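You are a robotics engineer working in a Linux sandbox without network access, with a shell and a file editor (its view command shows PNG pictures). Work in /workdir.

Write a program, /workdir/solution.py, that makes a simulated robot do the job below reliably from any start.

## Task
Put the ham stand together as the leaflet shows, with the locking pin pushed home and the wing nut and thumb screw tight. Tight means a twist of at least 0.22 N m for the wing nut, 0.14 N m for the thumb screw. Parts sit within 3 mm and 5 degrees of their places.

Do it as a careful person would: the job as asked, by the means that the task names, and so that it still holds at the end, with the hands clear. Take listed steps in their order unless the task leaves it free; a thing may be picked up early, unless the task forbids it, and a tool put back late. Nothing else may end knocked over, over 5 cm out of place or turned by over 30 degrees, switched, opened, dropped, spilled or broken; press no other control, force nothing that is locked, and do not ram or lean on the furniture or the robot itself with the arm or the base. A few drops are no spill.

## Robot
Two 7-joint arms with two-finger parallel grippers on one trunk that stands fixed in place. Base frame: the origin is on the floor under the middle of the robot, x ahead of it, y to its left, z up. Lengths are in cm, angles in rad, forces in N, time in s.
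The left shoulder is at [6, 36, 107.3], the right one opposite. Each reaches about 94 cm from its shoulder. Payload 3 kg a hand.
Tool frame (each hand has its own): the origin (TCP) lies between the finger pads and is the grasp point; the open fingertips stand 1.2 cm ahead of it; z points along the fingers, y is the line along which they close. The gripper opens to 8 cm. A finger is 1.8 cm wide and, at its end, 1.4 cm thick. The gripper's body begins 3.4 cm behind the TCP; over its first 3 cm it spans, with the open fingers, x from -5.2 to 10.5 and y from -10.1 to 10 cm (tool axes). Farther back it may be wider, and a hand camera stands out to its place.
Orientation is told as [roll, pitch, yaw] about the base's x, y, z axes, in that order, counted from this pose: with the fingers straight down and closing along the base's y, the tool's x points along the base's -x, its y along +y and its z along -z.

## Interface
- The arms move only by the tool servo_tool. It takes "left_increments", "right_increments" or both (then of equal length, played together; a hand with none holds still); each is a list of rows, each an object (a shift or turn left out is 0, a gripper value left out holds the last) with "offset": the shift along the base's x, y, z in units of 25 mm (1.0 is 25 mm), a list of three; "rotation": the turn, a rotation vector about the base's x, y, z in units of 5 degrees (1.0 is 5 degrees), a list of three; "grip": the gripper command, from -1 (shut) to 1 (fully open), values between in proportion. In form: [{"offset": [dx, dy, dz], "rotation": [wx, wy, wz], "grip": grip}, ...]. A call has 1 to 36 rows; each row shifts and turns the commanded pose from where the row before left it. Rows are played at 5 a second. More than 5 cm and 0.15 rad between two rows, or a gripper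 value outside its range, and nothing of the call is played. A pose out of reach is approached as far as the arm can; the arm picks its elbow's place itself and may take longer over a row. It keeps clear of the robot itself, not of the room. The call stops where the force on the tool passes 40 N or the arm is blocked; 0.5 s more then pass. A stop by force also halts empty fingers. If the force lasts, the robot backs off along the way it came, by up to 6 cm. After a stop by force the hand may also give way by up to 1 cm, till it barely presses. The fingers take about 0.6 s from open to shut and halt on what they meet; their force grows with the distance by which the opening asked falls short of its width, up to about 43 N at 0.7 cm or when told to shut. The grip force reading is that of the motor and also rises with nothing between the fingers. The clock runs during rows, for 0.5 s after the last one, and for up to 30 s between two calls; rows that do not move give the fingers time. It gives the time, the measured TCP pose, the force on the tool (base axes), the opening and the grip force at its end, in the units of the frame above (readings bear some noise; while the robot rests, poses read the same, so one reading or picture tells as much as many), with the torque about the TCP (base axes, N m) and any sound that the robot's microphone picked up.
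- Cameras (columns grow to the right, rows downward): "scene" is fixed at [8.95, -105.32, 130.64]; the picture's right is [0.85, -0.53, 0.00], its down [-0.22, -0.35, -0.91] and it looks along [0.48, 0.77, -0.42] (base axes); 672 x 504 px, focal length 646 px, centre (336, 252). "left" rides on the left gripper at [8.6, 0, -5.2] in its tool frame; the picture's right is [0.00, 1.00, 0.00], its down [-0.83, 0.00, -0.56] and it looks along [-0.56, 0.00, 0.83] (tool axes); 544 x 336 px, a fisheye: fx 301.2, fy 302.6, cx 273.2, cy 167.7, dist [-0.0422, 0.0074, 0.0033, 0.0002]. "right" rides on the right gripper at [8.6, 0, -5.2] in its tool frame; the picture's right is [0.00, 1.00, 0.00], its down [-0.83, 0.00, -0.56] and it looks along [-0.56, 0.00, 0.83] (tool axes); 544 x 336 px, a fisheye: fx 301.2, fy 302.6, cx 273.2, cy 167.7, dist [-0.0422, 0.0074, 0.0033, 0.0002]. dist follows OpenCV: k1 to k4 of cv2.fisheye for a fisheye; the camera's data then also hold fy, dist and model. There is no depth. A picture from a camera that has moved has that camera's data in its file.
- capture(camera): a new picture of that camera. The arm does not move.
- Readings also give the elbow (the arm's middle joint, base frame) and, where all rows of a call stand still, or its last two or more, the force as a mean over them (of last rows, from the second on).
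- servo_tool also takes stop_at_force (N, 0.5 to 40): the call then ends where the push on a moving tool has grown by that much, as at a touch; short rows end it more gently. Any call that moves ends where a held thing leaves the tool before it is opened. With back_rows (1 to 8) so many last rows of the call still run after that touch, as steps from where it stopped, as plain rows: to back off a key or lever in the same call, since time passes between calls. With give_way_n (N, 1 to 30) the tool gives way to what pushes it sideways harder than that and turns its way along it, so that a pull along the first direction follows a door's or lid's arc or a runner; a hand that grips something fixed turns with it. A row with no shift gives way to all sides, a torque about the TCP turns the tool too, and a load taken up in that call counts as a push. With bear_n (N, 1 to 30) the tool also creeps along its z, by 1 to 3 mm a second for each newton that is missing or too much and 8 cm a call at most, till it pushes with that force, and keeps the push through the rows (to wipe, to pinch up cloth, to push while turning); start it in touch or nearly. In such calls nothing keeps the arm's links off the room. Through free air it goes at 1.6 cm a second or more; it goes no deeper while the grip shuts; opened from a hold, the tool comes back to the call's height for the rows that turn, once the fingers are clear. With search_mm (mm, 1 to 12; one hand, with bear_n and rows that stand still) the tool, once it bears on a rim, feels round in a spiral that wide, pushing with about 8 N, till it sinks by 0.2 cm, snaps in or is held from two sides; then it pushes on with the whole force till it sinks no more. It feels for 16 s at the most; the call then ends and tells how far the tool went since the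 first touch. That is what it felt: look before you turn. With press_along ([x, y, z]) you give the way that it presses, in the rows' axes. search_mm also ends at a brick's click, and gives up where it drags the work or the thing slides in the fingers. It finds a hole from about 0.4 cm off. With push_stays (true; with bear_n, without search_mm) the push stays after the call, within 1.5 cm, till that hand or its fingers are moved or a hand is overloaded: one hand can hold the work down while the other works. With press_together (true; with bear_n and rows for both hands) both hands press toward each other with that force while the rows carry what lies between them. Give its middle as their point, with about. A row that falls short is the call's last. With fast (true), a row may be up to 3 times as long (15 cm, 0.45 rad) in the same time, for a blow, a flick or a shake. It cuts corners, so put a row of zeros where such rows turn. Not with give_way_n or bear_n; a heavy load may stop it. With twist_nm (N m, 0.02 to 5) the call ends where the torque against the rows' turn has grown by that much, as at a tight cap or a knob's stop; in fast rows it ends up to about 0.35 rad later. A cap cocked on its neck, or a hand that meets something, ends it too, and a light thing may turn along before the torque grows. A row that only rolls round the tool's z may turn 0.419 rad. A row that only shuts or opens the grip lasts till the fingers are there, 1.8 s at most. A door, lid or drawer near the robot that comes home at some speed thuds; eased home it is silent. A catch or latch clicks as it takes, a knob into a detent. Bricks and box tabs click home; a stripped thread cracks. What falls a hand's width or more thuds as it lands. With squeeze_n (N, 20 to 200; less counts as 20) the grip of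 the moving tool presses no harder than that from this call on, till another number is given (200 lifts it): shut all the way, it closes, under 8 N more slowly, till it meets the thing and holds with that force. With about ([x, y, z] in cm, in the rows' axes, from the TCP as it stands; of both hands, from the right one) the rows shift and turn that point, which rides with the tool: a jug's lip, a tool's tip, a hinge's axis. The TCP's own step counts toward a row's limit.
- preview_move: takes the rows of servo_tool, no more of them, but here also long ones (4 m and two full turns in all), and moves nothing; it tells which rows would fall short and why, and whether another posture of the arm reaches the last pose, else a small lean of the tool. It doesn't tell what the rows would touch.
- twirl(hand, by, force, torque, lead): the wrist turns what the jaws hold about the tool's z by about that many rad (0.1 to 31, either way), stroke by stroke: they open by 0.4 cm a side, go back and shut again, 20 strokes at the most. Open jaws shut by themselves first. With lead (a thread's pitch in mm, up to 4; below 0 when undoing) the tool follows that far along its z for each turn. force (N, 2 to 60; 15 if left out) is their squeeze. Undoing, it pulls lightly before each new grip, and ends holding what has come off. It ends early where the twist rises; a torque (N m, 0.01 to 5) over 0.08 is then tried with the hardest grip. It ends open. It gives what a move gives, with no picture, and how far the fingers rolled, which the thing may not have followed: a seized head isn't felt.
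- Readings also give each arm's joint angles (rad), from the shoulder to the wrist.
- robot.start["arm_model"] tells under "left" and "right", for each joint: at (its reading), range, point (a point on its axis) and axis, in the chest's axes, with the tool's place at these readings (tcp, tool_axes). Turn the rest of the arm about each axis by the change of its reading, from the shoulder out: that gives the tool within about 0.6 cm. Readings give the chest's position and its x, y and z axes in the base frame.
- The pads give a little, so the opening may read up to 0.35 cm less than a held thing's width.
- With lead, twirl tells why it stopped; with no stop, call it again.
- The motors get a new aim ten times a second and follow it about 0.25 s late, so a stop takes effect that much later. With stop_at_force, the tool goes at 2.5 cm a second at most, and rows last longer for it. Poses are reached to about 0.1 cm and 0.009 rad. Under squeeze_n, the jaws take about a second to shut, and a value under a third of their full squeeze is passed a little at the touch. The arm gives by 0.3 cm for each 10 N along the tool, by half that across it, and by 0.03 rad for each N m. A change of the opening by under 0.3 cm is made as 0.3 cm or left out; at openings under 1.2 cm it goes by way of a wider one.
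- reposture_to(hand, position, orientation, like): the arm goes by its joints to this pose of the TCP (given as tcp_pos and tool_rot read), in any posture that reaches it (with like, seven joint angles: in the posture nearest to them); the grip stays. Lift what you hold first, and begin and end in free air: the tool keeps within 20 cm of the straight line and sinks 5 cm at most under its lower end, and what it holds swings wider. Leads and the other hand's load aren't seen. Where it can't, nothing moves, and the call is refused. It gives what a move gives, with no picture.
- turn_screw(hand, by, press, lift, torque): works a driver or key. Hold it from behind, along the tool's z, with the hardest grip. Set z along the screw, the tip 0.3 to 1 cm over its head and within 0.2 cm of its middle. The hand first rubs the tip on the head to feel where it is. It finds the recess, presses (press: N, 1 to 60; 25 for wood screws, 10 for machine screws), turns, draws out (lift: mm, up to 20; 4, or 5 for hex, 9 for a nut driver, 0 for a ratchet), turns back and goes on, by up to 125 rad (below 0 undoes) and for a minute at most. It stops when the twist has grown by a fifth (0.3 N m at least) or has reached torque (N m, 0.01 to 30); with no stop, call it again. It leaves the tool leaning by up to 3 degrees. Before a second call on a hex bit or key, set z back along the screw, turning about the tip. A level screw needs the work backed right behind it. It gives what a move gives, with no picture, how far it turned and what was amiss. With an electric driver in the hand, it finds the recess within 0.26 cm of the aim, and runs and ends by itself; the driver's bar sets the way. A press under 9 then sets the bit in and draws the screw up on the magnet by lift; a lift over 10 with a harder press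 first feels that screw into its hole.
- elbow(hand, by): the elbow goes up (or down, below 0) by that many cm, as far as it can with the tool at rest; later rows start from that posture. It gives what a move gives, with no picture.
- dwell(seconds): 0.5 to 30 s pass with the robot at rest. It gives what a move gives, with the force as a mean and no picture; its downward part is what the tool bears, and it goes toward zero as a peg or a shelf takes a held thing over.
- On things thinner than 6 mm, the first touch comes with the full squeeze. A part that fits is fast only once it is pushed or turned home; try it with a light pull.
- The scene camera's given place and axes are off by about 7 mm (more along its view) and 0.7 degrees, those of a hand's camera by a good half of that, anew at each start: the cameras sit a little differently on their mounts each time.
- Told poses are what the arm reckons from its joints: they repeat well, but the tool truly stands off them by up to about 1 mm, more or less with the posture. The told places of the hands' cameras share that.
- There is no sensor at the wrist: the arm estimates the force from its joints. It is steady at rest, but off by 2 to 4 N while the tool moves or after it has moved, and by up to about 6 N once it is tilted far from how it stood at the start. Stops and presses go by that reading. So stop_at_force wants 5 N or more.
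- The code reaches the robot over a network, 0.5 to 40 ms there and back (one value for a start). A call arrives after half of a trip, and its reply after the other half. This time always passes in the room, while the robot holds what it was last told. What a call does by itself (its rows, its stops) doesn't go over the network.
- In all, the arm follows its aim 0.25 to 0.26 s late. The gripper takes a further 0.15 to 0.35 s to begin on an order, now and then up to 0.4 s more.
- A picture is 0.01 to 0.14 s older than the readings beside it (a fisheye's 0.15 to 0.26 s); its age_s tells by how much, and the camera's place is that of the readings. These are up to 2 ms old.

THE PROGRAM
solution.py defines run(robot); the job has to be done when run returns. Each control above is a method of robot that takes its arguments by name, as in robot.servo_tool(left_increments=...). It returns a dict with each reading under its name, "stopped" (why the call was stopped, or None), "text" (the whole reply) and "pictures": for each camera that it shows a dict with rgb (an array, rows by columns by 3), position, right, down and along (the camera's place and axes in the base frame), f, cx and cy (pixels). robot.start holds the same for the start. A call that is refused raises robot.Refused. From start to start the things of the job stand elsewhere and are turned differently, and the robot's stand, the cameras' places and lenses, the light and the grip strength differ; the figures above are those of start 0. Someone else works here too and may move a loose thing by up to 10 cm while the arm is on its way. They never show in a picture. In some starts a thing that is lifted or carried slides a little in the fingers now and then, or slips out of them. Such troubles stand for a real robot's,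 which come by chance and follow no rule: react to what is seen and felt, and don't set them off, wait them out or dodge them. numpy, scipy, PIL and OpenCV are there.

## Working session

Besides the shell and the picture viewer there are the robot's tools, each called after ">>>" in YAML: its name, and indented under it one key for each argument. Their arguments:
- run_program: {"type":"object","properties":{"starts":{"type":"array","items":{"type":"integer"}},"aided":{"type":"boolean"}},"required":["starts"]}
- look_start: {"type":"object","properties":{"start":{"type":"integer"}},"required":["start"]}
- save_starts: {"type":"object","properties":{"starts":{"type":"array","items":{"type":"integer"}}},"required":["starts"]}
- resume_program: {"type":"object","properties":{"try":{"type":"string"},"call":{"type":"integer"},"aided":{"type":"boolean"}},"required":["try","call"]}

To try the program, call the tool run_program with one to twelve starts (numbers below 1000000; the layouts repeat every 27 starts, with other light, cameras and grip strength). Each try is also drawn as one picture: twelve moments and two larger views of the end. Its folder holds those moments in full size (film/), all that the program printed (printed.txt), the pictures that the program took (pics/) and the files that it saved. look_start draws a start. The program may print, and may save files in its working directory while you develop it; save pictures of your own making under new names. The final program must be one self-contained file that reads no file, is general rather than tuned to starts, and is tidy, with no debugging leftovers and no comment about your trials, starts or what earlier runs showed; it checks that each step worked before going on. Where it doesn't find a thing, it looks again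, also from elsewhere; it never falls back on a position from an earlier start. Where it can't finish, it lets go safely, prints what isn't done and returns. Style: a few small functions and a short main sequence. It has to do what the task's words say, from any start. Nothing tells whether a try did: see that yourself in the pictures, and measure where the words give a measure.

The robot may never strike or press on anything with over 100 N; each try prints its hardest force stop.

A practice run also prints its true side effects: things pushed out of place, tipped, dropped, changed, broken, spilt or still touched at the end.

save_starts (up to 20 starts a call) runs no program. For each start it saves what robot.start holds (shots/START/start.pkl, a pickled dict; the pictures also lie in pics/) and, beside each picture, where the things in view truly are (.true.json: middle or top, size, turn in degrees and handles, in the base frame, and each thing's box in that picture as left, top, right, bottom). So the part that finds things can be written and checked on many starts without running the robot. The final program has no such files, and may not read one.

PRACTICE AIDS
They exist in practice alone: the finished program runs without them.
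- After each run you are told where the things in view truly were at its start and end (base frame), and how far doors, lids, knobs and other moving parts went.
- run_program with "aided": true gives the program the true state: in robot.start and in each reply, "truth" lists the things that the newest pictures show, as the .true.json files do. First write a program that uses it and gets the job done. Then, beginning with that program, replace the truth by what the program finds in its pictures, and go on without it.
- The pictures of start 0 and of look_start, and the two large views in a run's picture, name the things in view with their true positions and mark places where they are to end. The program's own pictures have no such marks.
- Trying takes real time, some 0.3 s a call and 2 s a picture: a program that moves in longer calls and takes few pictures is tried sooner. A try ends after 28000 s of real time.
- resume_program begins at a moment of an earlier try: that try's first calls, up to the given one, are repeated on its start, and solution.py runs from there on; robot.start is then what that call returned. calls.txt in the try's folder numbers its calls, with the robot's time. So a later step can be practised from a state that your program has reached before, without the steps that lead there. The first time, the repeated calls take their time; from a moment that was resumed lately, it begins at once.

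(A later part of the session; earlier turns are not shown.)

```bash
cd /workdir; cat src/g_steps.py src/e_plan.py
```

```text
# ---------------------------------------------------------------- carrying

# Tool poses with the lowest edge of the shut fingertips at the origin, by heading, tilt and cant.
TIPS = np.array([[[turn(Z, yaw) @ turn(Y, tilt) @ turn(X, cant) @ DOWN @ shift(.7 * np.sign(tilt), 1.2 * np.sign(cant), -1.25)
                   for cant in (-20, 0, 20)] for tilt in range(-60, 61, 15)] for yaw in range(0, 360, 20)])
# A stroke of the fingertips: their first pose, the shift of the part, and how far they go before they touch it; 0 is a drag by its top.
Stroke = collections.namedtuple('Stroke', 'arm tool way lead')


def opening(tool, width, things):
    """The opening of the jaws round a width that leaves most room on both sides of the fingers."""
    def tightness(wide):
        rooms = [clearance(carry(tool, hand_points(wide))[None], [thing], far=1.)[0] for thing in things] + [(wide - width) / 2 - .1]
        return np.exp(-np.array(rooms) / .15).sum() - wide / 100

    return min(np.minimum(8, width + np.array([.6, .8, 1.1, 1.5, 2])), key=tightness)


def level(part):
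    """Of the like poses of a lying round part, takes the one whose line of closing is level."""
    axis = part.pose[:3, 2]
    if part.shape.fold == ROUND and abs(axis[2]) < .95:
        across = unit(np.cross(Z, axis))
        part.pose = pose(part.pose[:3, 3], np.c_[np.cross(across, axis), across, axis])


def seize(bench, arm, part, grasp):
    """Shuts the jaws on a part, after a look at it from close by, with the fingertips just clear of what it lies on."""
    arm.aim = part
    arm.shunned.append(part.pose @ grasp.tool)
    things = bench.obstacles(arm)
    arm.grip(opening(part.pose @ grasp.tool, grasp.width, things))
    arm.travel(part.pose @ grasp.tool @ shift(z=-grasp.back), things)
    bench.check(arm, part, on_top(.25, np.degrees(.25 / part.shape.radius)))
    tool = part.pose @ grasp.tool
    bench.approach(arm, tool @ shift(z=-grasp.back))
    arm.move(tool @ shift(z=-2), step=.7)
    arm.move(tool, step=.5, stop_at_force=10)
    if apart(arm.tool, tool)[0] > .5:
        raise Trouble('the hand met something on its way to the ' + part.name)
    depths = np.arange(-.1, grasp.sink + .01, .05)
    rooms = clearances(tool @ [shift(z=depth) for depth in depths], hand_points(grasp.width), bench.obstacles(arm, part), .2)
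    arm.settle(tool @ shift(z=depths[np.argmax(rooms + depths / 4)]))
    arm.grip(0, squeeze_n=200)
    if abs(arm.width + .08 - grasp.width) > .4:
        raise Trouble('the jaws missed the ' + part.name)


def take(bench, leg, part):
    """Takes hold of a part by the grasp of a leg."""
    arm, grasp = leg.arm, leg.grasp
    bench.park(bench.other(arm))
    if arm.swung > 1:
        bench.park(arm)
    part.pose = visit(arm, part.shape, leg.source, [grasp], bench.obstacles(arm, part))[1][0]
    seize(bench, arm, part, grasp)
    arm.held, arm.hold, arm.leg = part, inv(arm.tool) @ part.pose, leg._replace(source=Stop(part.pose, LIFT), grasp=righted(grasp))
    arm.hold[1, 3] -= (arm.hold @ grasp.tool)[1, 3]
    arm.hold = turn(X, grasp.skew) @ arm.hold


def refit_held(bench, arm, views):
    """Refits the held part; it has slid in the jaws only if it then agrees clearly better with the pictures."""
    shown = sum(view.outline(arm.held, bench.things.values())[3].sum() for view in views)
    best, = bench.measure({arm.held: in_hand(arm, .3)}, views)
    for loose in () if arm.leg.grasp.blind else (1.2, 4):
        least = max(SEEN if arm.held.shape.radius < 3 else FAINT, best + .05 + 8 / (shown + 1))
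        score, = bench.measure({arm.held: in_hand(arm, loose)}, views, least)
        best = score if score >= least else best


def pick(bench, leg, part):
    take(bench, leg, part)
    leg.arm.move(shift(*leg.source.way) @ leg.arm.tool, step=.7)
    refit_held(bench, leg.arm, [View(leg.arm)])


def withdraw(bench, arm, part):
    """Opens the jaws and draws the hand back from a part."""
    arm.held = None
    arm.grip(opening(arm.tool, arm.width + .1, bench.obstacles(arm)))
    points = carry(inv(arm.tool) @ part.pose, part.shape.skin)
    arm.move(arm.tool @ shift(z=min(-3.5, points[abs(points[:, 0]) < 2.2, 2].min(initial=0) - 2.5)), step=1)


def align(bench, arm, receiver, place, way):
    """Moves the held part to a way before a place on a receiver, by the look of both; tells that place.

    If the way is level, the other hand's camera looks on from the side, where it has room.
    """
    part, watchers = arm.held, [arm]
    if abs(unit(way)[2]) < .5:
        with contextlib.suppress(NoWay):
            watchers.append(bench.look(bench.other(arm), part.pose[:3, 3], 18, side=8 * receiver.pose[:3, 0] + 4 * unit(way)).arm)
    for least in (FAINT, 0):
        views = [View(watcher) for watcher in watchers]
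        refit_held(bench, arm, views)
        steep, loose = max(.1, -views[0].camera[2, 2]), in_place(receiver)
        if bench.measure({receiver: steep * loose}, views)[0] < least and bench.measure({receiver: 2 * loose}, views, 1)[0] < least:
            raise Trouble('the %s is not where it was' % receiver.name)
        bench.approach(arm, shift(*way) @ receiver.pose @ place @ inv(arm.hold), step=.5)
    return receiver.pose @ place


def hover(bench, arm, stop, receiver, over):
    """Brings the held part so far over a stop and tells where it is to go.  A small one rises over the open board, where a fall does no harm."""
    place = inv(receiver.pose) @ visit(arm, arm.held.shape, stop, [arm.leg.grasp], bench.obstacles(arm))[1][0]
    tool = shift(*stop.way) @ receiver.pose @ place @ inv(arm.hold)
    for x in (3, 7, 11) if arm.held.shape.radius < 3 and (tool - arm.tool)[2, 3] > 12 else ():
        with contextlib.suppress(NoWay):
            bench.travel(arm, shift(*(carry(bench.first[0], (x, 0, 0)) - tool[:3, 3])[:2]) @ tool)
            break
    bench.travel(arm, tool)
    return align(bench, arm, receiver, place, unit(stop.way) * (over + .3))


def lower(arm, goal, over):
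    """Lowers the held part to a pose, feeling round if it lands on a rim; once it is well in, it may fall the rest of the way."""
    def height():
        return (arm.held.pose - goal)[2, 3]

    arm.settle(shift(z=over + .2) @ goal @ inv(arm.hold))
    if arm.move(shift(z=-.1) @ goal @ inv(arm.hold), step=.2, stop_at_force=6):
        arm.bear(-Z, 5)
        if height() > max(.15, over - .5):
            arm.bear(-Z, 6, rows=2, search_mm=3)
        if height() > .3:
            arm.move(shift(z=-.1 - height()) @ arm.tool, step=.2, stop_at_force=8)
    if height() > max(.45, .6 * over):
        arm.move(shift(z=over + 1 - height()) @ arm.tool, step=.4)
        raise Trouble('the %s does not go down' % arm.held.name)
    arm.held.pose = goal


def put_down(bench, arm, stop):
    """Leaves the held part at a stop on the board, the base or the table, and sees how it has come to rest."""
    part = arm.held
    top = min((bench.things[name] for name in ('board', 'base')), key=lambda top: clearance(stop.pose[None, None, :3, 3], [top], far=50.))
    if part.name in HOLDERS and apart(stop.pose, top.pose @ HOLDERS[part.name])[0] < .5:
        lower(arm, hover(bench, arm, stop, top, part.shape.stroke), part.shape.stroke)
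    else:
        goal = hover(bench, arm, stop, top, .6)
        arm.move(shift(z=-.1) @ goal @ inv(arm.hold), step=.2, stop_at_force=6)
        part.pose = goal
    withdraw(bench, arm, part)
    if bench.measure({part: spread((.2, .2, .1), np.degrees(.2 / part.shape.radius))}, [View(arm)])[0] < SEEN + .04:
        locate(bench, part, [], [part.pose])


def stops_for(bench, part):
    """Where a part can wait."""
    board, base = bench.things['board'], bench.things['base']
    tops = [(board, [(x, y, 1.4) for x in (-14, -7, 0, 7, 14) for y in (-11, -4, 3)]),
            (base, [(x, y, 2.8) for x in (-18, -8, 0, 8) for y in (-5.6, 5.6)] + [(0, 0, 2.32), (8, 0, 2.8)])]
    return waysides(part.shape, tops, bench.obstacles(None, part))


def move_aside(bench, part, suits):
    """Takes a loose part to a stop far from the base where it suits; tells whether there is one."""
    level(part)
    for stop in sorted(stops_for(bench, part), key=lambda stop: -apart(stop.pose, bench.things['base'].pose)[0]):
        leg = plan(bench.arms, part.shape, Stop(part.pose, LIFT), stop, [], bench.obstacles(None, part), bench.arms)
        if leg.cost < 15 and suits(Thing(part.name, part.shape, stop.pose)):
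            pick(bench, leg, part)
            put_down(bench, leg.arm, stop)
            return True
    return False


def make_room(bench, part, target, leg_for, limit):
    """Moves a loose neighbour away if a part can then be carried at a cost under a limit; tells whether it did."""
    def suits(ghost):
        return clearance(points, [ghost], far=9.)[0] > 8 and leg_for(rest + [ghost]).cost < limit

    points = np.vstack([carry(at, part.shape.skin) for at in (part.pose, target.pose)])[None]
    loose = [bench.things[name] for name in bench.to_do() if name != part.name]
    for other in sorted(loose, key=lambda other: clearance(points, [other], far=30.))[:3]:
        rest = [thing for thing in bench.obstacles(None, part) if thing is not other]
        if leg_for(rest).cost < limit and move_aside(bench, other, suits):
            return True
    return False


def grasp_cost(bench, part):
    """What it costs at least to take a part where it lies."""
    level(part)
    return min(visit(arm, part.shape, Stop(part.pose, LIFT), part.shape.grasps, bench.obstacles(None, part))[0].min() for arm in bench.arms)


def strokes(bench, part):
    """The strokes by which shut fingertips can push a part from behind, or drag it by its top, and keep it from the table's edge."""
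    things, points, board = bench.obstacles(None, part), carry(part.pose, part.shape.skin), bench.first[0]
    low, high = points[:, 2].min(), points[:, 2].max()
    least, forward = min(0, clearance(points[None] + .3 * Z, things)[0]) - .1, max(.3, carry(inv(board), part.middle)[1] + 12)
    tips = TIPS.reshape(-1, 4, 4)
    tops = shift(*points[points[:, 2] > high - .15].mean(0) + .2 * Z) @ tips
    for arm in bench.arms:
        on_top = tops[tool_costs(arm, tops, -SLACK, LIFT, things) < 20]
        for ahead, lead in itertools.product(turns(18)[:, :3, 0], (0, 1.2)[:1 + (high - low > .6)]):
            tools = on_top
            if lead:
                tools = shift(*np.r_[part.middle[:2], low + .3] + ahead * (((points - part.middle) @ ahead).min() - 1 - lead)) @ tips
                tools = tools[tool_costs(arm, tools, -SLACK, LIFT, things + [part]) < 20]
            costs = np.zeros(len(tools))
            for way in np.outer(np.arange(1, 8) * 1.6, ahead):
                if -way @ board[:3, 1] > forward or clearance(points + .3 * Z + np.linspace(0, way, 20)[:, None], things).min() < least:
                    break
                costs = np.maximum(costs, tool_costs(arm, shift(*way + lead * ahead) @ tools, -SLACK, LIFT, things))
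                tools, costs = tools[costs < 20], costs[costs < 20]
                if not len(tools):
                    break
                yield Stroke(arm, tools[costs.argmin()], way, lead)


def promise(bench, part, way):
    """How good a place a part would have after a shift: with room for the jaws in many headings, and for the hand above."""
    things, reach = bench.obstacles(None, part), part.shape.radius + 2.5
    foot = np.r_[part.middle[:2], carry(part.pose, part.shape.corners)[:, 2].min()] + way
    if clearance((foot - .8 * Z)[None, None], things)[0] > 0:
        foot[2] = TABLE
    room = np.vstack([lathe(ring, n=16) for ring in ((reach / 2, .5), (reach, .5), (reach, 2), (4, 6), (7, 10), (7, 20))])
    tools = shift(*foot + .2 * Z) @ TIPS[:, 2:-2, 1].reshape(-1, 4, 4)
    fits = np.min([tool_costs(arm, tools, part.shape.grasps[0].width, LIFT, things) for arm in bench.arms], 0) < 20
    return fits.reshape(2, 9, -1).any((0, 2)).mean() - 2 * np.mean(clearance((room + foot)[:, None], things) < 0)


def dislodge(bench, part):
    """Moves a part out of a crowded spot with the shut fingertips, and finds it again; tells whether there was room for that.

    A push is surer than a drag, which may only tip or roll the part; chance says by how much, lest a vain stroke be repeated.
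    """
    def merit(stroke):
        return promised(*stroke.way.round(1)) + surer * bool(stroke.lead) - np.linalg.norm(stroke.way) / 150 + .08 * bench.dice.random()

    promised, surer = functools.cache(lambda *way: promise(bench, part, np.array(way))), bench.dice.uniform(.1, .7)
    best = max(strokes(bench, part), key=merit, default=None)
    if best:
        arm, tool, way, lead = best
        bench.park(bench.other(arm))
        arm.grip(0)
        bench.travel(arm, shift(*LIFT) @ tool)
        arm.move(tool, step=.5, stop_at_force=8)
        if lead:
            arm.move(shift(*way + lead * unit(way)) @ arm.tool, step=.4, stop_at_force=7)
        else:
            arm.bear(-Z, 6)
            arm.move(shift(*way) @ arm.tool, step=.4, bear_n=6, press_along=list(-Z))
        arm.move(shift(*LIFT - .4 * unit(way)) @ arm.tool, step=.7)
        locate(bench, part, [], [shift(*way) @ part.pose])
    return bool(best)


def fetch(bench, part, target, hands):
    """Gets a part into one of the hands by a grasp that suits its target, with stops on the way if need be; tells the arm."""
    def leg_for(things):
        return plan(bench.arms, part.shape, Stop(part.pose, LIFT), target, stops_for(bench, part), things, hands)

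    for _ in range(5):
        level(part)
        leg = leg_for(bench.obstacles(None, part))
        if leg.cost > 25 and make_room(bench, part, target, leg_for, leg.cost - 12):
            continue
        if not leg.arm:
            if grasp_cost(bench, part) > 7 and dislodge(bench, part):
                continue
            raise Trouble('there is no way to grasp the %s and carry it to its place' % part.name)
        pick(bench, leg, part)
        if leg.target is target:
            return leg.arm
        put_down(bench, leg.arm, leg.target)
    raise Trouble('the %s gets no nearer to its place' % part.name)


# ---------------------------------------------------------------- planning

Stop = collections.namedtuple('Stop', 'pose way cost fold final', defaults=(0, None, False))
Leg = collections.namedtuple('Leg', 'cost arm grasp source target')
NO_LEG = Leg(np.inf, None, None, None, None)
LIFT = 3.5 * Z


def tool_costs(arm, tools, widths, way, things, backs=BACK):
    """The cost of bringing the open hand to each pose from so far behind, and of drawing it away along the way."""
    widths, behind = np.broadcast_to(widths, len(tools)), tools.copy()
    behind[:, :3, 3] -= np.reshape(backs, (-1, 1)) * tools[:, :3, 2]
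    costs, least, tight = np.full(len(tools), np.inf), np.ones(len(tools)), np.zeros(len(tools))
    good = np.flatnonzero(tools[:, 2, 2] < .1)
    good = good[clearances(tools[good], np.vstack(HAND), things, .5) > .08]
    q = np.zeros((len(tools), 7))
    if len(good):
        q[good], costs[good] = arm.chain.solve(tools[good])
    for moved in (tools, behind, shift(*way) @ tools, tools @ shift(z=-BACK / 3), shift(*.4 * unit(way)) @ tools):
        for width in set(widths[np.isfinite(costs)]):
            good = np.flatnonzero(np.isfinite(costs) & (widths == width))
            there, strain = arm.chain.solve(moved[good], q[good], pull=0, rounds=4)
            room = np.minimum(clearances(moved[good], hand_points(width + SLACK), things, .6),
                              clearance(arm.chain.balls(there), things, arm.chain.RADII, far=.6))
            least[good] = np.minimum(least[good], room + .4 * (moved is tools))
            tight[good] = np.maximum(tight[good], .1 - room)
            costs[good] = np.where(room > -.08, np.maximum(costs[good], strain), np.inf)
    good = np.flatnonzero(np.isfinite(costs))
    costs[good] += 3 * (clearances(shift(z=5) @ behind[good], HAND_SKIN, things, 1.) < 1)
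    for tool in arm.shunned:
        costs += 8 * np.exp(-((tools - tool) ** 2 * (4, 4, 4, .05)).sum((1, 2)))
    return costs + 1.5 * (1 + tools[:, 2, 2]) + 8 * (1 - least / .6).clip(0) ** 2 + 100 * tight


def visit(arm, kind, stop, grasps, things):
    """What it costs an arm to hold a part at a stop by each grasp, in its camera's sight, and the best of the like poses of the part."""
    likes = stop.pose @ turns(stop.fold or kind.fold)
    tools = (likes @ np.array([grasp.tool for grasp in grasps])[:, None]).reshape(-1, 4, 4)
    widths, backs = np.repeat([(grasp.width, grasp.back + .5) for grasp in grasps], len(likes), axis=0).T
    costs = tool_costs(arm, tools, widths, stop.way, things, backs)
    good, sight = np.isfinite(costs), np.linspace(arm.mount[:3, 3], (3, 0, -1.8), 8)
    for width in set(widths[good]):
        these = good & (widths == width)
        shut = clearances(tools[these], hand_points(width - .15)[len(HAND_SKIN):], [thing for thing in things if thing.shape is not kind], .1)
        costs[these] += np.where(shut < -.08, np.inf, 0)
    costs[good] += 3 * (clearances(shift(*stop.way) @ tools[good], sight, things, .7) < .7)
    costs = costs.reshape(-1, len(likes))
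    return costs.min(1) + [grasp.cost + grasp.blind * stop.final for grasp in grasps], likes[costs.argmin(1)]


def righted(grasp):
    """A skew grasp as it is once the jaws have squared the part up."""
    return grasp._replace(tool=grasp.tool @ turn(X, -grasp.skew), skew=0) if grasp.skew else grasp


def plan(arms, kind, source, target, waysides, things, hands):
    """The first carry of the cheapest chain found that takes a part by wayside stops to a target, where one of the hands holds it."""
    tables = collections.defaultdict(lambda: np.full(len(kind.grasps), np.nan))

    def costs(arm, stop, which):
        table = tables[arm, id(stop)]
        new = which[np.isnan(table[which])]
        if len(new):
            table[new] = visit(arm, kind, stop, [kind.grasps[k] if stop is source else righted(kind.grasps[k]) for k in new], things)[0]
        return table[which]

    def carry_by(arm, a, b):
        which = np.arange(len(kind.grasps))
        which = which[np.isfinite(costs(arm, b if b is target else a, which))]
        if not len(which):
            return NO_LEG
        total = costs(arm, a, which) + costs(arm, b, which) + b.cost
        return Leg(total.min(), arm, kind.grasps[which[total.argmin()]], a, b)

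    def leg(a, b):
        return min((carry_by(arm, a, b) for arm in (hands if b is target else arms)), key=lambda option: option.cost)

    first = leg(source, target)
    best, ahead, behind = first.cost, [], []
    for count, stop in enumerate(waysides):
        if best < 6 + count / 6:
            break
        ahead.append(leg(source, stop))
        behind.append(leg(stop, target))
        if ahead[-1].cost + behind[-1].cost < best:
            best, first = ahead[-1].cost + behind[-1].cost, ahead[-1]
    if best < np.inf:
        return first
    ahead, behind = (sorted((a for a in legs if a.cost < np.inf), key=lambda a: a.cost) for legs in (ahead, behind))
    for a, b in sorted(itertools.product(ahead, behind), key=lambda pair: pair[0].cost + pair[1].cost):
        if leg(a.target, b.source).cost < np.inf:
            return a
    return NO_LEG


def waysides(kind, tops, things):
    """Free places on level tops where a part can be put down for a new grasp; the handiest first."""
    stops = []
    for top, spots in tops:
        for spot, rest in itertools.product(spots, kind.headings(kind.rests[:kind.steady], 30)):
            at = top.pose @ shift(*spot) @ rest
            points = carry(at, kind.skin)
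            feet = carry(inv(top.pose), points[points[:, 2] < points[:, 2].min() + .1]) - spot
            borne = feet[top.shape.depth(feet + spot - .2 * Z) < 0]
            steady = len(borne) == len(feet) or len(borne) > 2 and (borne.min(0)[:2] < -1.2).all() and (borne.max(0)[:2] > 1.2).all()
            if steady and clearance(points[None] + .7 * Z, things)[0] > .6:
                stops.append(Stop(at, LIFT, 2 + np.hypot(at[0, 3] - 55, at[1, 3]) / 20))
    return sorted(stops, key=lambda stop: stop.cost)
```

```bash
cd /workdir; cat src/h_job.py
```

```text
# ---------------------------------------------------------------- the steps

PITCH, THREAD = .125, .8                            # how far the threads lead in a turn, and the screw's in all
BINDING, NUT_TWIST, SCREW_TWIST = .36, .42, .3      # N m
ASTRIDE, WRING = 5.4, 32                            # the opening round the wing nut, and the degrees of a last stroke
# Degrees by which the jaws lag behind the nut's wings, their width then and a cost: behind the wings, on their tips, on the hub.
PURCHASES = [(55, 1.5, 0), (42, 1.5, 0), (23, 3.7, 1), (16, 3.8, 2), (8, 3.9, 12), (80, 1.5, 25), (105, 1.5, 30)]
KEY = shift(-13.5, 0, 6.75)
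FAR, NEAR, PLAY = 76.5, -8.75, 8
STUD = [Grasp(shift(-.6, 0, 21.35 + abs(tilt) / 110) @ turn(Z, yaw) @ turn(Y, tilt) @ DOWN, .62, 3.5, abs(tilt) / 10)
        for yaw in range(0, 360, 30) for tilt in (-15, 0, 15)]
LEANS = [turn(Z, yaw) @ turn(Y, tilt) @ turn(Z, roll) @ DOWN for yaw in range(45, 121, 15) for tilt in (30, 45, 60) for roll in (0, 180)]
PROPS = np.array([shift(-13.5, 3.2 - carry(lean, box(-.9, .9, -1.4, 1.4, 0, 1.25))[:, 1].min(), 6) @ lean for lean in LEANS])


def target_of(bench, part):
    """The stop at which a part is let go: its place, but the washer falls the last bit down its stud."""
    kind, goal = part.shape, place_of(bench, part)
    return Stop(goal @ shift(z=.35 * (kind is WASHER)), goal[:3, 2] * (kind.stroke + 1.2), 0, 2 * ROUND if kind is NUT else None, True)


def offer(bench, part, hands=None):
    """Brings a part before its place; tells the arm and the place."""
    target = target_of(bench, part)
    arm = fetch(bench, part, target, hands or bench.arms)
    return arm, hover(bench, arm, target, bench.things[LEAFLET[part.name][1]], part.shape.stroke)


def stand_in(bench, part):
    """Stands a part in or on the part that takes it."""
    if not seated(bench, part):
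        arm, goal = offer(bench, part)
        lower(arm, goal, part.shape.stroke)
        part.pose = goal @ shift(z=(inv(goal) @ place_of(bench, part))[2, 3])
        withdraw(bench, arm, part)
        inspect(bench, arm, part)


def base_path(bench):
    """Poses by which the base slides to the table's near edge if it stands far off, or with its socket by the leaflet."""
    base = bench.things['base'].pose
    board = flat(bench.first[0], base[2, 3])
    backward = base[:3, 0] @ board[:3, 0] < 0
    goal = board @ shift(38.4 if backward else 40, NEAR) @ turn(Z, 178.5 if backward else 1.5)
    far, step = np.linalg.norm((base @ KEY)[:2, 3] - bench.arms[1].chain.points[0, :2]) > FAR, gap(base, goal)
    if 'upright' in bench.done or bench.slides > 1 or not (far or backward) or apart(base @ KEY, goal @ KEY)[0] < 1.3:
        return []
    return [nudge(base, k * step) for k in np.linspace(0, 1, int(np.linalg.norm(step * (1, 1, 0, 0, 0, 20)) / .7) + 2)]


def slide_base(bench, path):
    """Slides the base along a path with the right fingers as a key in its socket; the left camera sees how it lags.

    The key is turned ahead by its play, and it is shut before it comes out, lest the base should hang on it.
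    """
    def key(lag=0.):
        return KEY @ turn(Z, yaw + lag) @ DOWN

    base, (watcher, arm) = bench.things['base'], bench.arms
    swept = [Thing('base', BASE, at) for at in path[1:]]
    for part in [bench.things[name] for name in bench.to_do()]:
        if clearance(carry(part.pose, part.shape.skin)[None], swept)[0] < .5 and clearance(carry(part.pose, part.shape.skin)[None], [base])[0] > .3:
            move_aside(bench, part, lambda ghost: clearance(carry(ghost.pose, ghost.shape.skin)[None], swept)[0] > 2)
    yaw = min((90, -90), key=lambda yaw: arm.chain.solve(path @ KEY @ turn(Z, yaw) @ DOWN)[1].max())
    lag = PLAY * np.sign((inv(path[0] @ KEY) @ path[-1] @ KEY)[1, 3])
    bench.park(arm)
    bench.travel(watcher, bench.first[0] @ shift(-2, -14, 34) @ DOWN)
    arm.grip(2)
    bench.travel(arm, shift(z=4) @ base.pose @ key())
    bench.check(arm, base, on_top())
    arm.move(shift(z=2) @ base.pose @ key(), step=.5)
    try:
        if arm.move(base.pose @ key(), step=.3, stop_at_force=8):
            raise Trouble('the fingers do not go into the socket')
        for piece in np.array_split(np.array(path[1:] + path[-1:] * 8), len(path) // 8 + 2):
            stopped = arm.follow(between([arm.tool, *piece @ key(lag)], .7))
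            views, found = [View(watcher)], []
            for guess in range(-24, 25, 6):
                base.pose = flat(arm.tool @ inv(key(guess)), base.pose[2, 3])
                found.append((bench.measure({base: on_top(.7, 3)}, views)[0], base.pose))
            score, base.pose = max(found, key=first_of)
            if stopped or score < SEEN:
                raise Trouble('the base does not slide')
            lag = heading(arm.tool @ inv(base.pose @ key()))
        bench.slides += 1
    finally:
        arm.grip(0)
        arm.move(shift(z=4) @ arm.tool, step=.7)


def cornered(bench, part):
    """Whether a small part lies so close before the board that the jaws can hardly take it, and the board can still give way."""
    board = bench.things['board'].pose
    x, y, _ = carry(inv(board), part.middle)
    return part.shape.radius < 3 and abs(x) < 21 and y < -12.5 and (inv(bench.first[0]) @ board)[1, 3] < 1 and grasp_cost(bench, part) > 7


def shove_board(bench):
    """Pushes the board back a little with both open fingers on its front edge."""
    board = bench.things['board'].pose
    tools = np.array([board @ shift(x, -14, 1.65) @ turn(Z, yaw) @ DOWN for x in range(-4, 4) for yaw in (90, -90)])
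    costs = [tool_costs(arm, tools, 8 - SLACK, LIFT, bench.obstacles()) + abs(carry(inv(board), tools[:, :3, 3])[:, 0] + 1) for arm in bench.arms]
    side, best = np.unravel_index(np.argmin(costs), np.shape(costs))
    arm, tool = bench.arms[side], tools[best]
    bench.park(bench.other(arm))
    arm.grip(8)
    bench.travel(arm, shift(*LIFT) @ tool)
    if not arm.move(tool, step=.5, stop_at_force=8):
        arm.move(shift(*2.8 * board[:3, 1]) @ tool, step=.1, stop_at_force=20)
    arm.move(shift(*LIFT - .3 * board[:3, 1]) @ arm.tool, step=.7)


def push_home(bench, arm, pin, firmly):
    """Pushes the held pin along its hole, ever harder and at last firmly; where it meets the rim, it tries again a little aside."""
    base, place = bench.things['base'], like_place(bench, pin)
    for most, aside in itertools.product((19, 24), (Z / 4, X / 4, -X / 4, -Z / 4, 0 * Z)):
        for force in (10, 15, 19, 24, 28):
            left = [np.inf, offset(bench, pin)[0]]
            while -1.5 < left[-1] < left[-2] - .25 and (force <= most or left[-1] < 4.2):
                arm.bear(-place_of(bench, pin)[:3, 2], force, rows=6)
                left.append(offset(bench, pin)[0])
            if left[-1] < .2 and force >= firmly:
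                return
        if offset(bench, pin)[0] < 4.2:
            return
        arm.settle(base.pose @ shift(*aside) @ place @ shift(z=PIN.stroke + .6) @ inv(arm.hold))
    arm.move(base.pose @ place @ shift(z=PIN.stroke + 1.5) @ inv(arm.hold), step=.3)
    raise Trouble('the pin does not go in')


def brace(bench, arm, keep_out):
    """Holds the stand against the pin's push: down by the upright's stud, or else with shut fingers behind the socket.

    Tells whether the hand presses down.
    """
    upright, things = bench.things['upright'], bench.obstacles(arm) + [keep_out]
    costs, _ = visit(arm, UPRIGHT, Stop(upright.pose, LIFT), STUD, things)
    if costs.min() < 30:
        seize(bench, arm, upright, STUD[costs.argmin()])
        arm.bear(-Z, 20, rows=10, push_stays=True)
        return True
    tools = bench.things['base'].pose @ PROPS
    costs = tool_costs(arm, shift(*.3 * upright.pose[:3, 1]) @ tools, -SLACK, LIFT / 2, things)
    if np.isinf(costs.min()):
        raise Trouble('the %s hand has no room to hold the stand' % arm.side)
    arm.grip(0)
    bench.travel(arm, tools[costs.argmin()] @ shift(z=-BACK))
    arm.move(tools[costs.argmin()], step=.3, stop_at_force=7)
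    return False


def lock(bench, pin):
    """Pushes the pin home with the hand on the socket's side while the other one holds the stand down."""
    if seated(bench, pin, -.1):
        return
    arm, helper = bench.arms[::1 if bench.things['base'].pose[1, 0] < 0 else -1]
    if seated(bench, pin, PIN.stroke - 1):
        level(pin)
        leg = plan([arm], PIN, Stop(pin.pose, Z / 10), Stop(place_of(bench, pin), Z / 10), [], bench.obstacles(None, pin), [arm])
        if not leg.arm:
            raise Trouble('there is no way to grasp the pin')
        take(bench, leg, pin)
    else:
        _, goal = offer(bench, pin, [arm])
        arm.move(goal @ shift(z=PIN.stroke - .3) @ inv(arm.hold), step=.2, stop_at_force=6)
    pressing = brace(bench, helper, arm.body(bench.things['base'].pose @ like_place(bench, pin) @ inv(arm.hold)))
    push_home(bench, arm, pin, 19 if pressing else 28)
    withdraw(bench, arm, pin)
    if pressing:
        helper.bear(-Z, 2, rows=4)
    withdraw(bench, helper, bench.things['upright'])
    pin.pose = pin.pose @ shift(z=max(0, -offset(bench, pin)[0]))
    inspect(bench, helper, pin, -.04, .25 if pressing else .4)


def leave_on_thread(bench, arm, part, out):
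    """Lets the held part go only if it bears on its thread, no farther out than so much."""
    arm.bear(-Z, 5, rows=10)
    if offset(bench, part)[0] > out + .1:
        arm.bear(-Z, 6, rows=2, search_mm=3)
    if not .3 < offset(bench, part)[0] < out + .4:
        arm.move(shift(z=part.shape.stroke + 1 - offset(bench, part)[0]) @ arm.tool, step=.4)
        raise Trouble('the %s does not meet its thread' % part.name)
    withdraw(bench, arm, part)
    inspect(bench, arm, part, out)


def turning_room(bench, part, reach, leans, counts):
    """The arm that can best turn a part from above, its tool's pose on the seat as a stroke begins, and the stroke in degrees."""
    options = []
    for arm, lean in itertools.product(bench.arms, leans):
        tools = np.array([shift(z=reach) @ turn(Z, -yaw) @ turn(Y, lean) @ DOWN for yaw in range(0, 360, 10)])
        costs = tool_costs(arm, place_of(bench, part) @ tools, part.shape.grasps[0].width + .7, Z * part.shape.stroke, bench.obstacles(None, part))
        for first, count in itertools.product(range(len(tools)), counts):
            options.append((np.roll(costs, -first)[:count + 1].max() + 25 / count + abs(lean) / 4, arm, tools[first], 10 * count))
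    cost, *best = min(options, key=first_of)
    if np.isinf(cost):
        raise Trouble('no hand has room to turn the ' + part.name)
    return best


def straddle(bench, arm, part, first, width):
    """Brings the open jaws round a part that stands on its thread."""
    def tool():
        return place_of(bench, part) @ shift(z=max(0, offset(bench, part)[0])) @ first

    receiver = bench.things[LEAFLET[part.name][1]]
    bench.park(bench.other(arm))
    arm.grip(width)
    bench.travel(arm, tool() @ shift(z=-3))
    bench.check(arm, receiver, in_place(receiver))
    bench.approach(arm, tool(), step=.7)
    return tool


def wring(arm, torque):
    """Shuts the jaws and turns on in small steps; tells whether the twist has got up to a torque, or has long stayed close to it."""
    idle, twists = arm.twist(4), [0]
    arm.grip(0, squeeze_n=200)
    while arm.width > 1 and len(twists) * 4 <= WRING and min(twists[-2:]) < torque and not arm.roll(4):
        twists.append(arm.twist(2) - idle)
    return min(twists[-2:]) >= torque or np.convolve(twists, np.ones(3) / 3).max() > .78 * torque


def run_down(bench, nut):
    """Turns the wing nut down its stud, stroke by stroke, till it binds or should have."""
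    arm, first, arc = turning_room(bench, nut, 1.7, (0, 10, -10), (6, 8, 10))
    tool, left, stopped = straddle(bench, arm, nut, first, ASTRIDE), offset(bench, nut)[0], ''
    while left > -.2 and (not stopped or 'left the tool' in stopped):
        stopped = arm.roll(arc, [jaws(0)], squeeze_n=34, twist_nm=BINDING)
        turned = heading(tool() @ inv(arm.tool))
        left -= PITCH * max(turned, 20) / 360
        nut.pose = place_of(bench, nut) @ shift(z=max(left, 0))
        arm.roll(-turned, [jaws(ASTRIDE)], [row_for(nudge(arm.tool, np.r_[0 * Z, np.radians(turned) * Z]), tool())])
    withdraw(bench, arm, nut)
    inspect(bench, arm, nut, NUT.stroke - .2)


def tighten(bench, nut):
    """Takes the wing nut where the jaws have the best purchase on it, leaning away from the collar if need be, and wrings it."""
    place, things = place_of(bench, nut), bench.obstacles(None, nut)
    spin, options = heading(inv(place) @ nut.pose), []
    for arm, (lag, width, cost) in itertools.product(bench.arms, PURCHASES):
        tools = np.array([shift(z=1) @ turn(Z, spin + side + lag) @ turn(Y, lean) @ turn(X, cant) @ DOWN @ shift(z=-.7)
                          for side in (90, -90) for lean in range(-30, 31, 10) for cant in (-12, 0, 12)])
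        costs = np.max([tool_costs(arm, place @ turn(Z, -yaw) @ tools, wide - SLACK, Z / 10, things)
                        for yaw, wide in ((0, ASTRIDE), (0, width), (WRING, width), (WRING, ASTRIDE))], 0)
        options += zip(costs + cost + 6 * np.arccos(-tools[:, 2, 2].clip(-1, 1)), itertools.repeat(arm), tools)
    cost, arm, first = min(options, key=first_of)
    if np.isinf(cost):
        raise Trouble('no hand has room to tighten the wing nut')
    arm.shunned.append(straddle(bench, arm, nut, first, ASTRIDE)())
    tight = wring(arm, NUT_TWIST)
    arm.grip(ASTRIDE)
    withdraw(bench, arm, nut)
    inspect(bench, arm, nut, .15 if tight else NUT.stroke - .2)
    return tight


def spin_on(bench, nut):
    """Sets the wing nut on the stud and turns it down till it is tight."""
    if not seated(bench, nut, NUT.stroke - .2):
        arm, goal = offer(bench, nut)
        arm.settle(goal @ shift(z=NUT.stroke + .2) @ inv(arm.hold))
        leave_on_thread(bench, arm, nut, NUT.stroke - .2)
    for _ in range(5):
        run_down(bench, nut)
        if seated(bench, nut, .15) and (tighten(bench, nut) or tighten(bench, nut)):
            return
    raise Trouble('the wing nut does not get tight')


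def drive_in(bench, screw):
    """Stands the thumb screw in the collar's boss and turns it down till it is tight."""
    def twirl():
        stopped = arm.note(arm.robot.twirl(hand=arm.side, by=31, force=20, torque=SCREW_TWIST, lead=10 * PITCH))['stopped']
        arm.roll(min(0, arm.wrist_room()[1] - WRING - 10))
        return stopped

    if not seated(bench, screw, THREAD + .3):
        arm, goal = offer(bench, screw)
        lower(arm, goal @ shift(z=THREAD), SCREW.stroke - THREAD)
        leave_on_thread(bench, arm, screw, THREAD + .3)
    arm, first, _ = turning_room(bench, screw, 3.6, (0,), (20,))
    straddle(bench, arm, screw, first @ turn(Z, 100), 4.2)
    if not any(twirl() and wring(arm, SCREW_TWIST) for _ in range(8)):
        raise Trouble('the thumb screw does not get tight')
    screw.pose = place_of(bench, screw)
    withdraw(bench, arm, screw)
    inspect(bench, arm, screw)


STEPS = {PIN: lock, NUT: spin_on, SCREW: drive_in}


# ---------------------------------------------------------------- the job

ATTEMPTS = 7


def shed(bench, arm):
    """Puts what a hand holds back where it was, or else down at a free stop, or else just down."""
    part, grasp = arm.held, arm.leg.grasp._replace(tool=inv(arm.hold))
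    arm.leg = arm.leg._replace(grasp=grasp)
    stops = (stop for stop in [arm.leg.source] + stops_for(bench, part)
             if visit(arm, part.shape, stop, [grasp], bench.obstacles(arm))[0][0] < np.inf)
    for stop in itertools.islice(stops, 3):
        with contextlib.suppress(Trouble):
            put_down(bench, arm, stop)
        if not arm.held:
            return
    with contextlib.suppress(NoWay):
        bench.travel(arm, shift(*LIFT) @ arm.leg.source.pose @ inv(arm.hold))
    arm.move(shift(z=TABLE - carry(part.pose, part.shape.corners)[:, 2].min()) @ arm.tool, step=.3, stop_at_force=6)


def let_go(bench):
    """After trouble: frees the hands and draws them back."""
    for arm in sorted(bench.arms, key=lambda arm: bool(arm.held)):
        with contextlib.suppress(Trouble, arm.robot.Refused):
            if arm.held and not seated(bench, arm.held, max(0, arm.held.shape.stroke - 1)):
                shed(bench, arm)
        arm.held = None
        if arm.tool[2, 3] < TABLE + 34:
            arm.grip(opening(arm.tool, arm.width, bench.known.values()))
            arm.move(arm.tool @ shift(z=-3.5), step=.7, stop_at_force=15)
    bench.park_both()


def install(bench, name):
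    STEPS.get(LEAFLET[name][0], stand_in)(bench, bench.things[name])
    bench.done.append(name)
    for arm in bench.arms:
        arm.shunned.clear()


def work(bench, doubted):
    """Looks at everything and does what is left; tells whether nothing was."""
    take_stock(bench, doubted)
    left, path = bench.to_do(), base_path(bench)
    if path:
        return slide_base(bench, path)
    for name in left:
        if cornered(bench, bench.things[name]):
            return shove_board(bench)
        install(bench, name)
    return not left


def run(robot):
    bench, rounds, doubted = Bench(robot), collections.Counter(), None
    while rounds[len(bench.done)] < ATTEMPTS:
        rounds[len(bench.done)] += 1
        try:
            if work(bench, doubted):
                break
            doubted = None
        except (Trouble, robot.Refused) as trouble:
            print('Trouble:', trouble)
            doubted = next(iter(bench.to_do()), None)
            let_go(bench)
    bench.park_both()
    print('Not done: ' + ', '.join(bench.to_do()) if bench.to_do() else 'The ham stand is together.')
```

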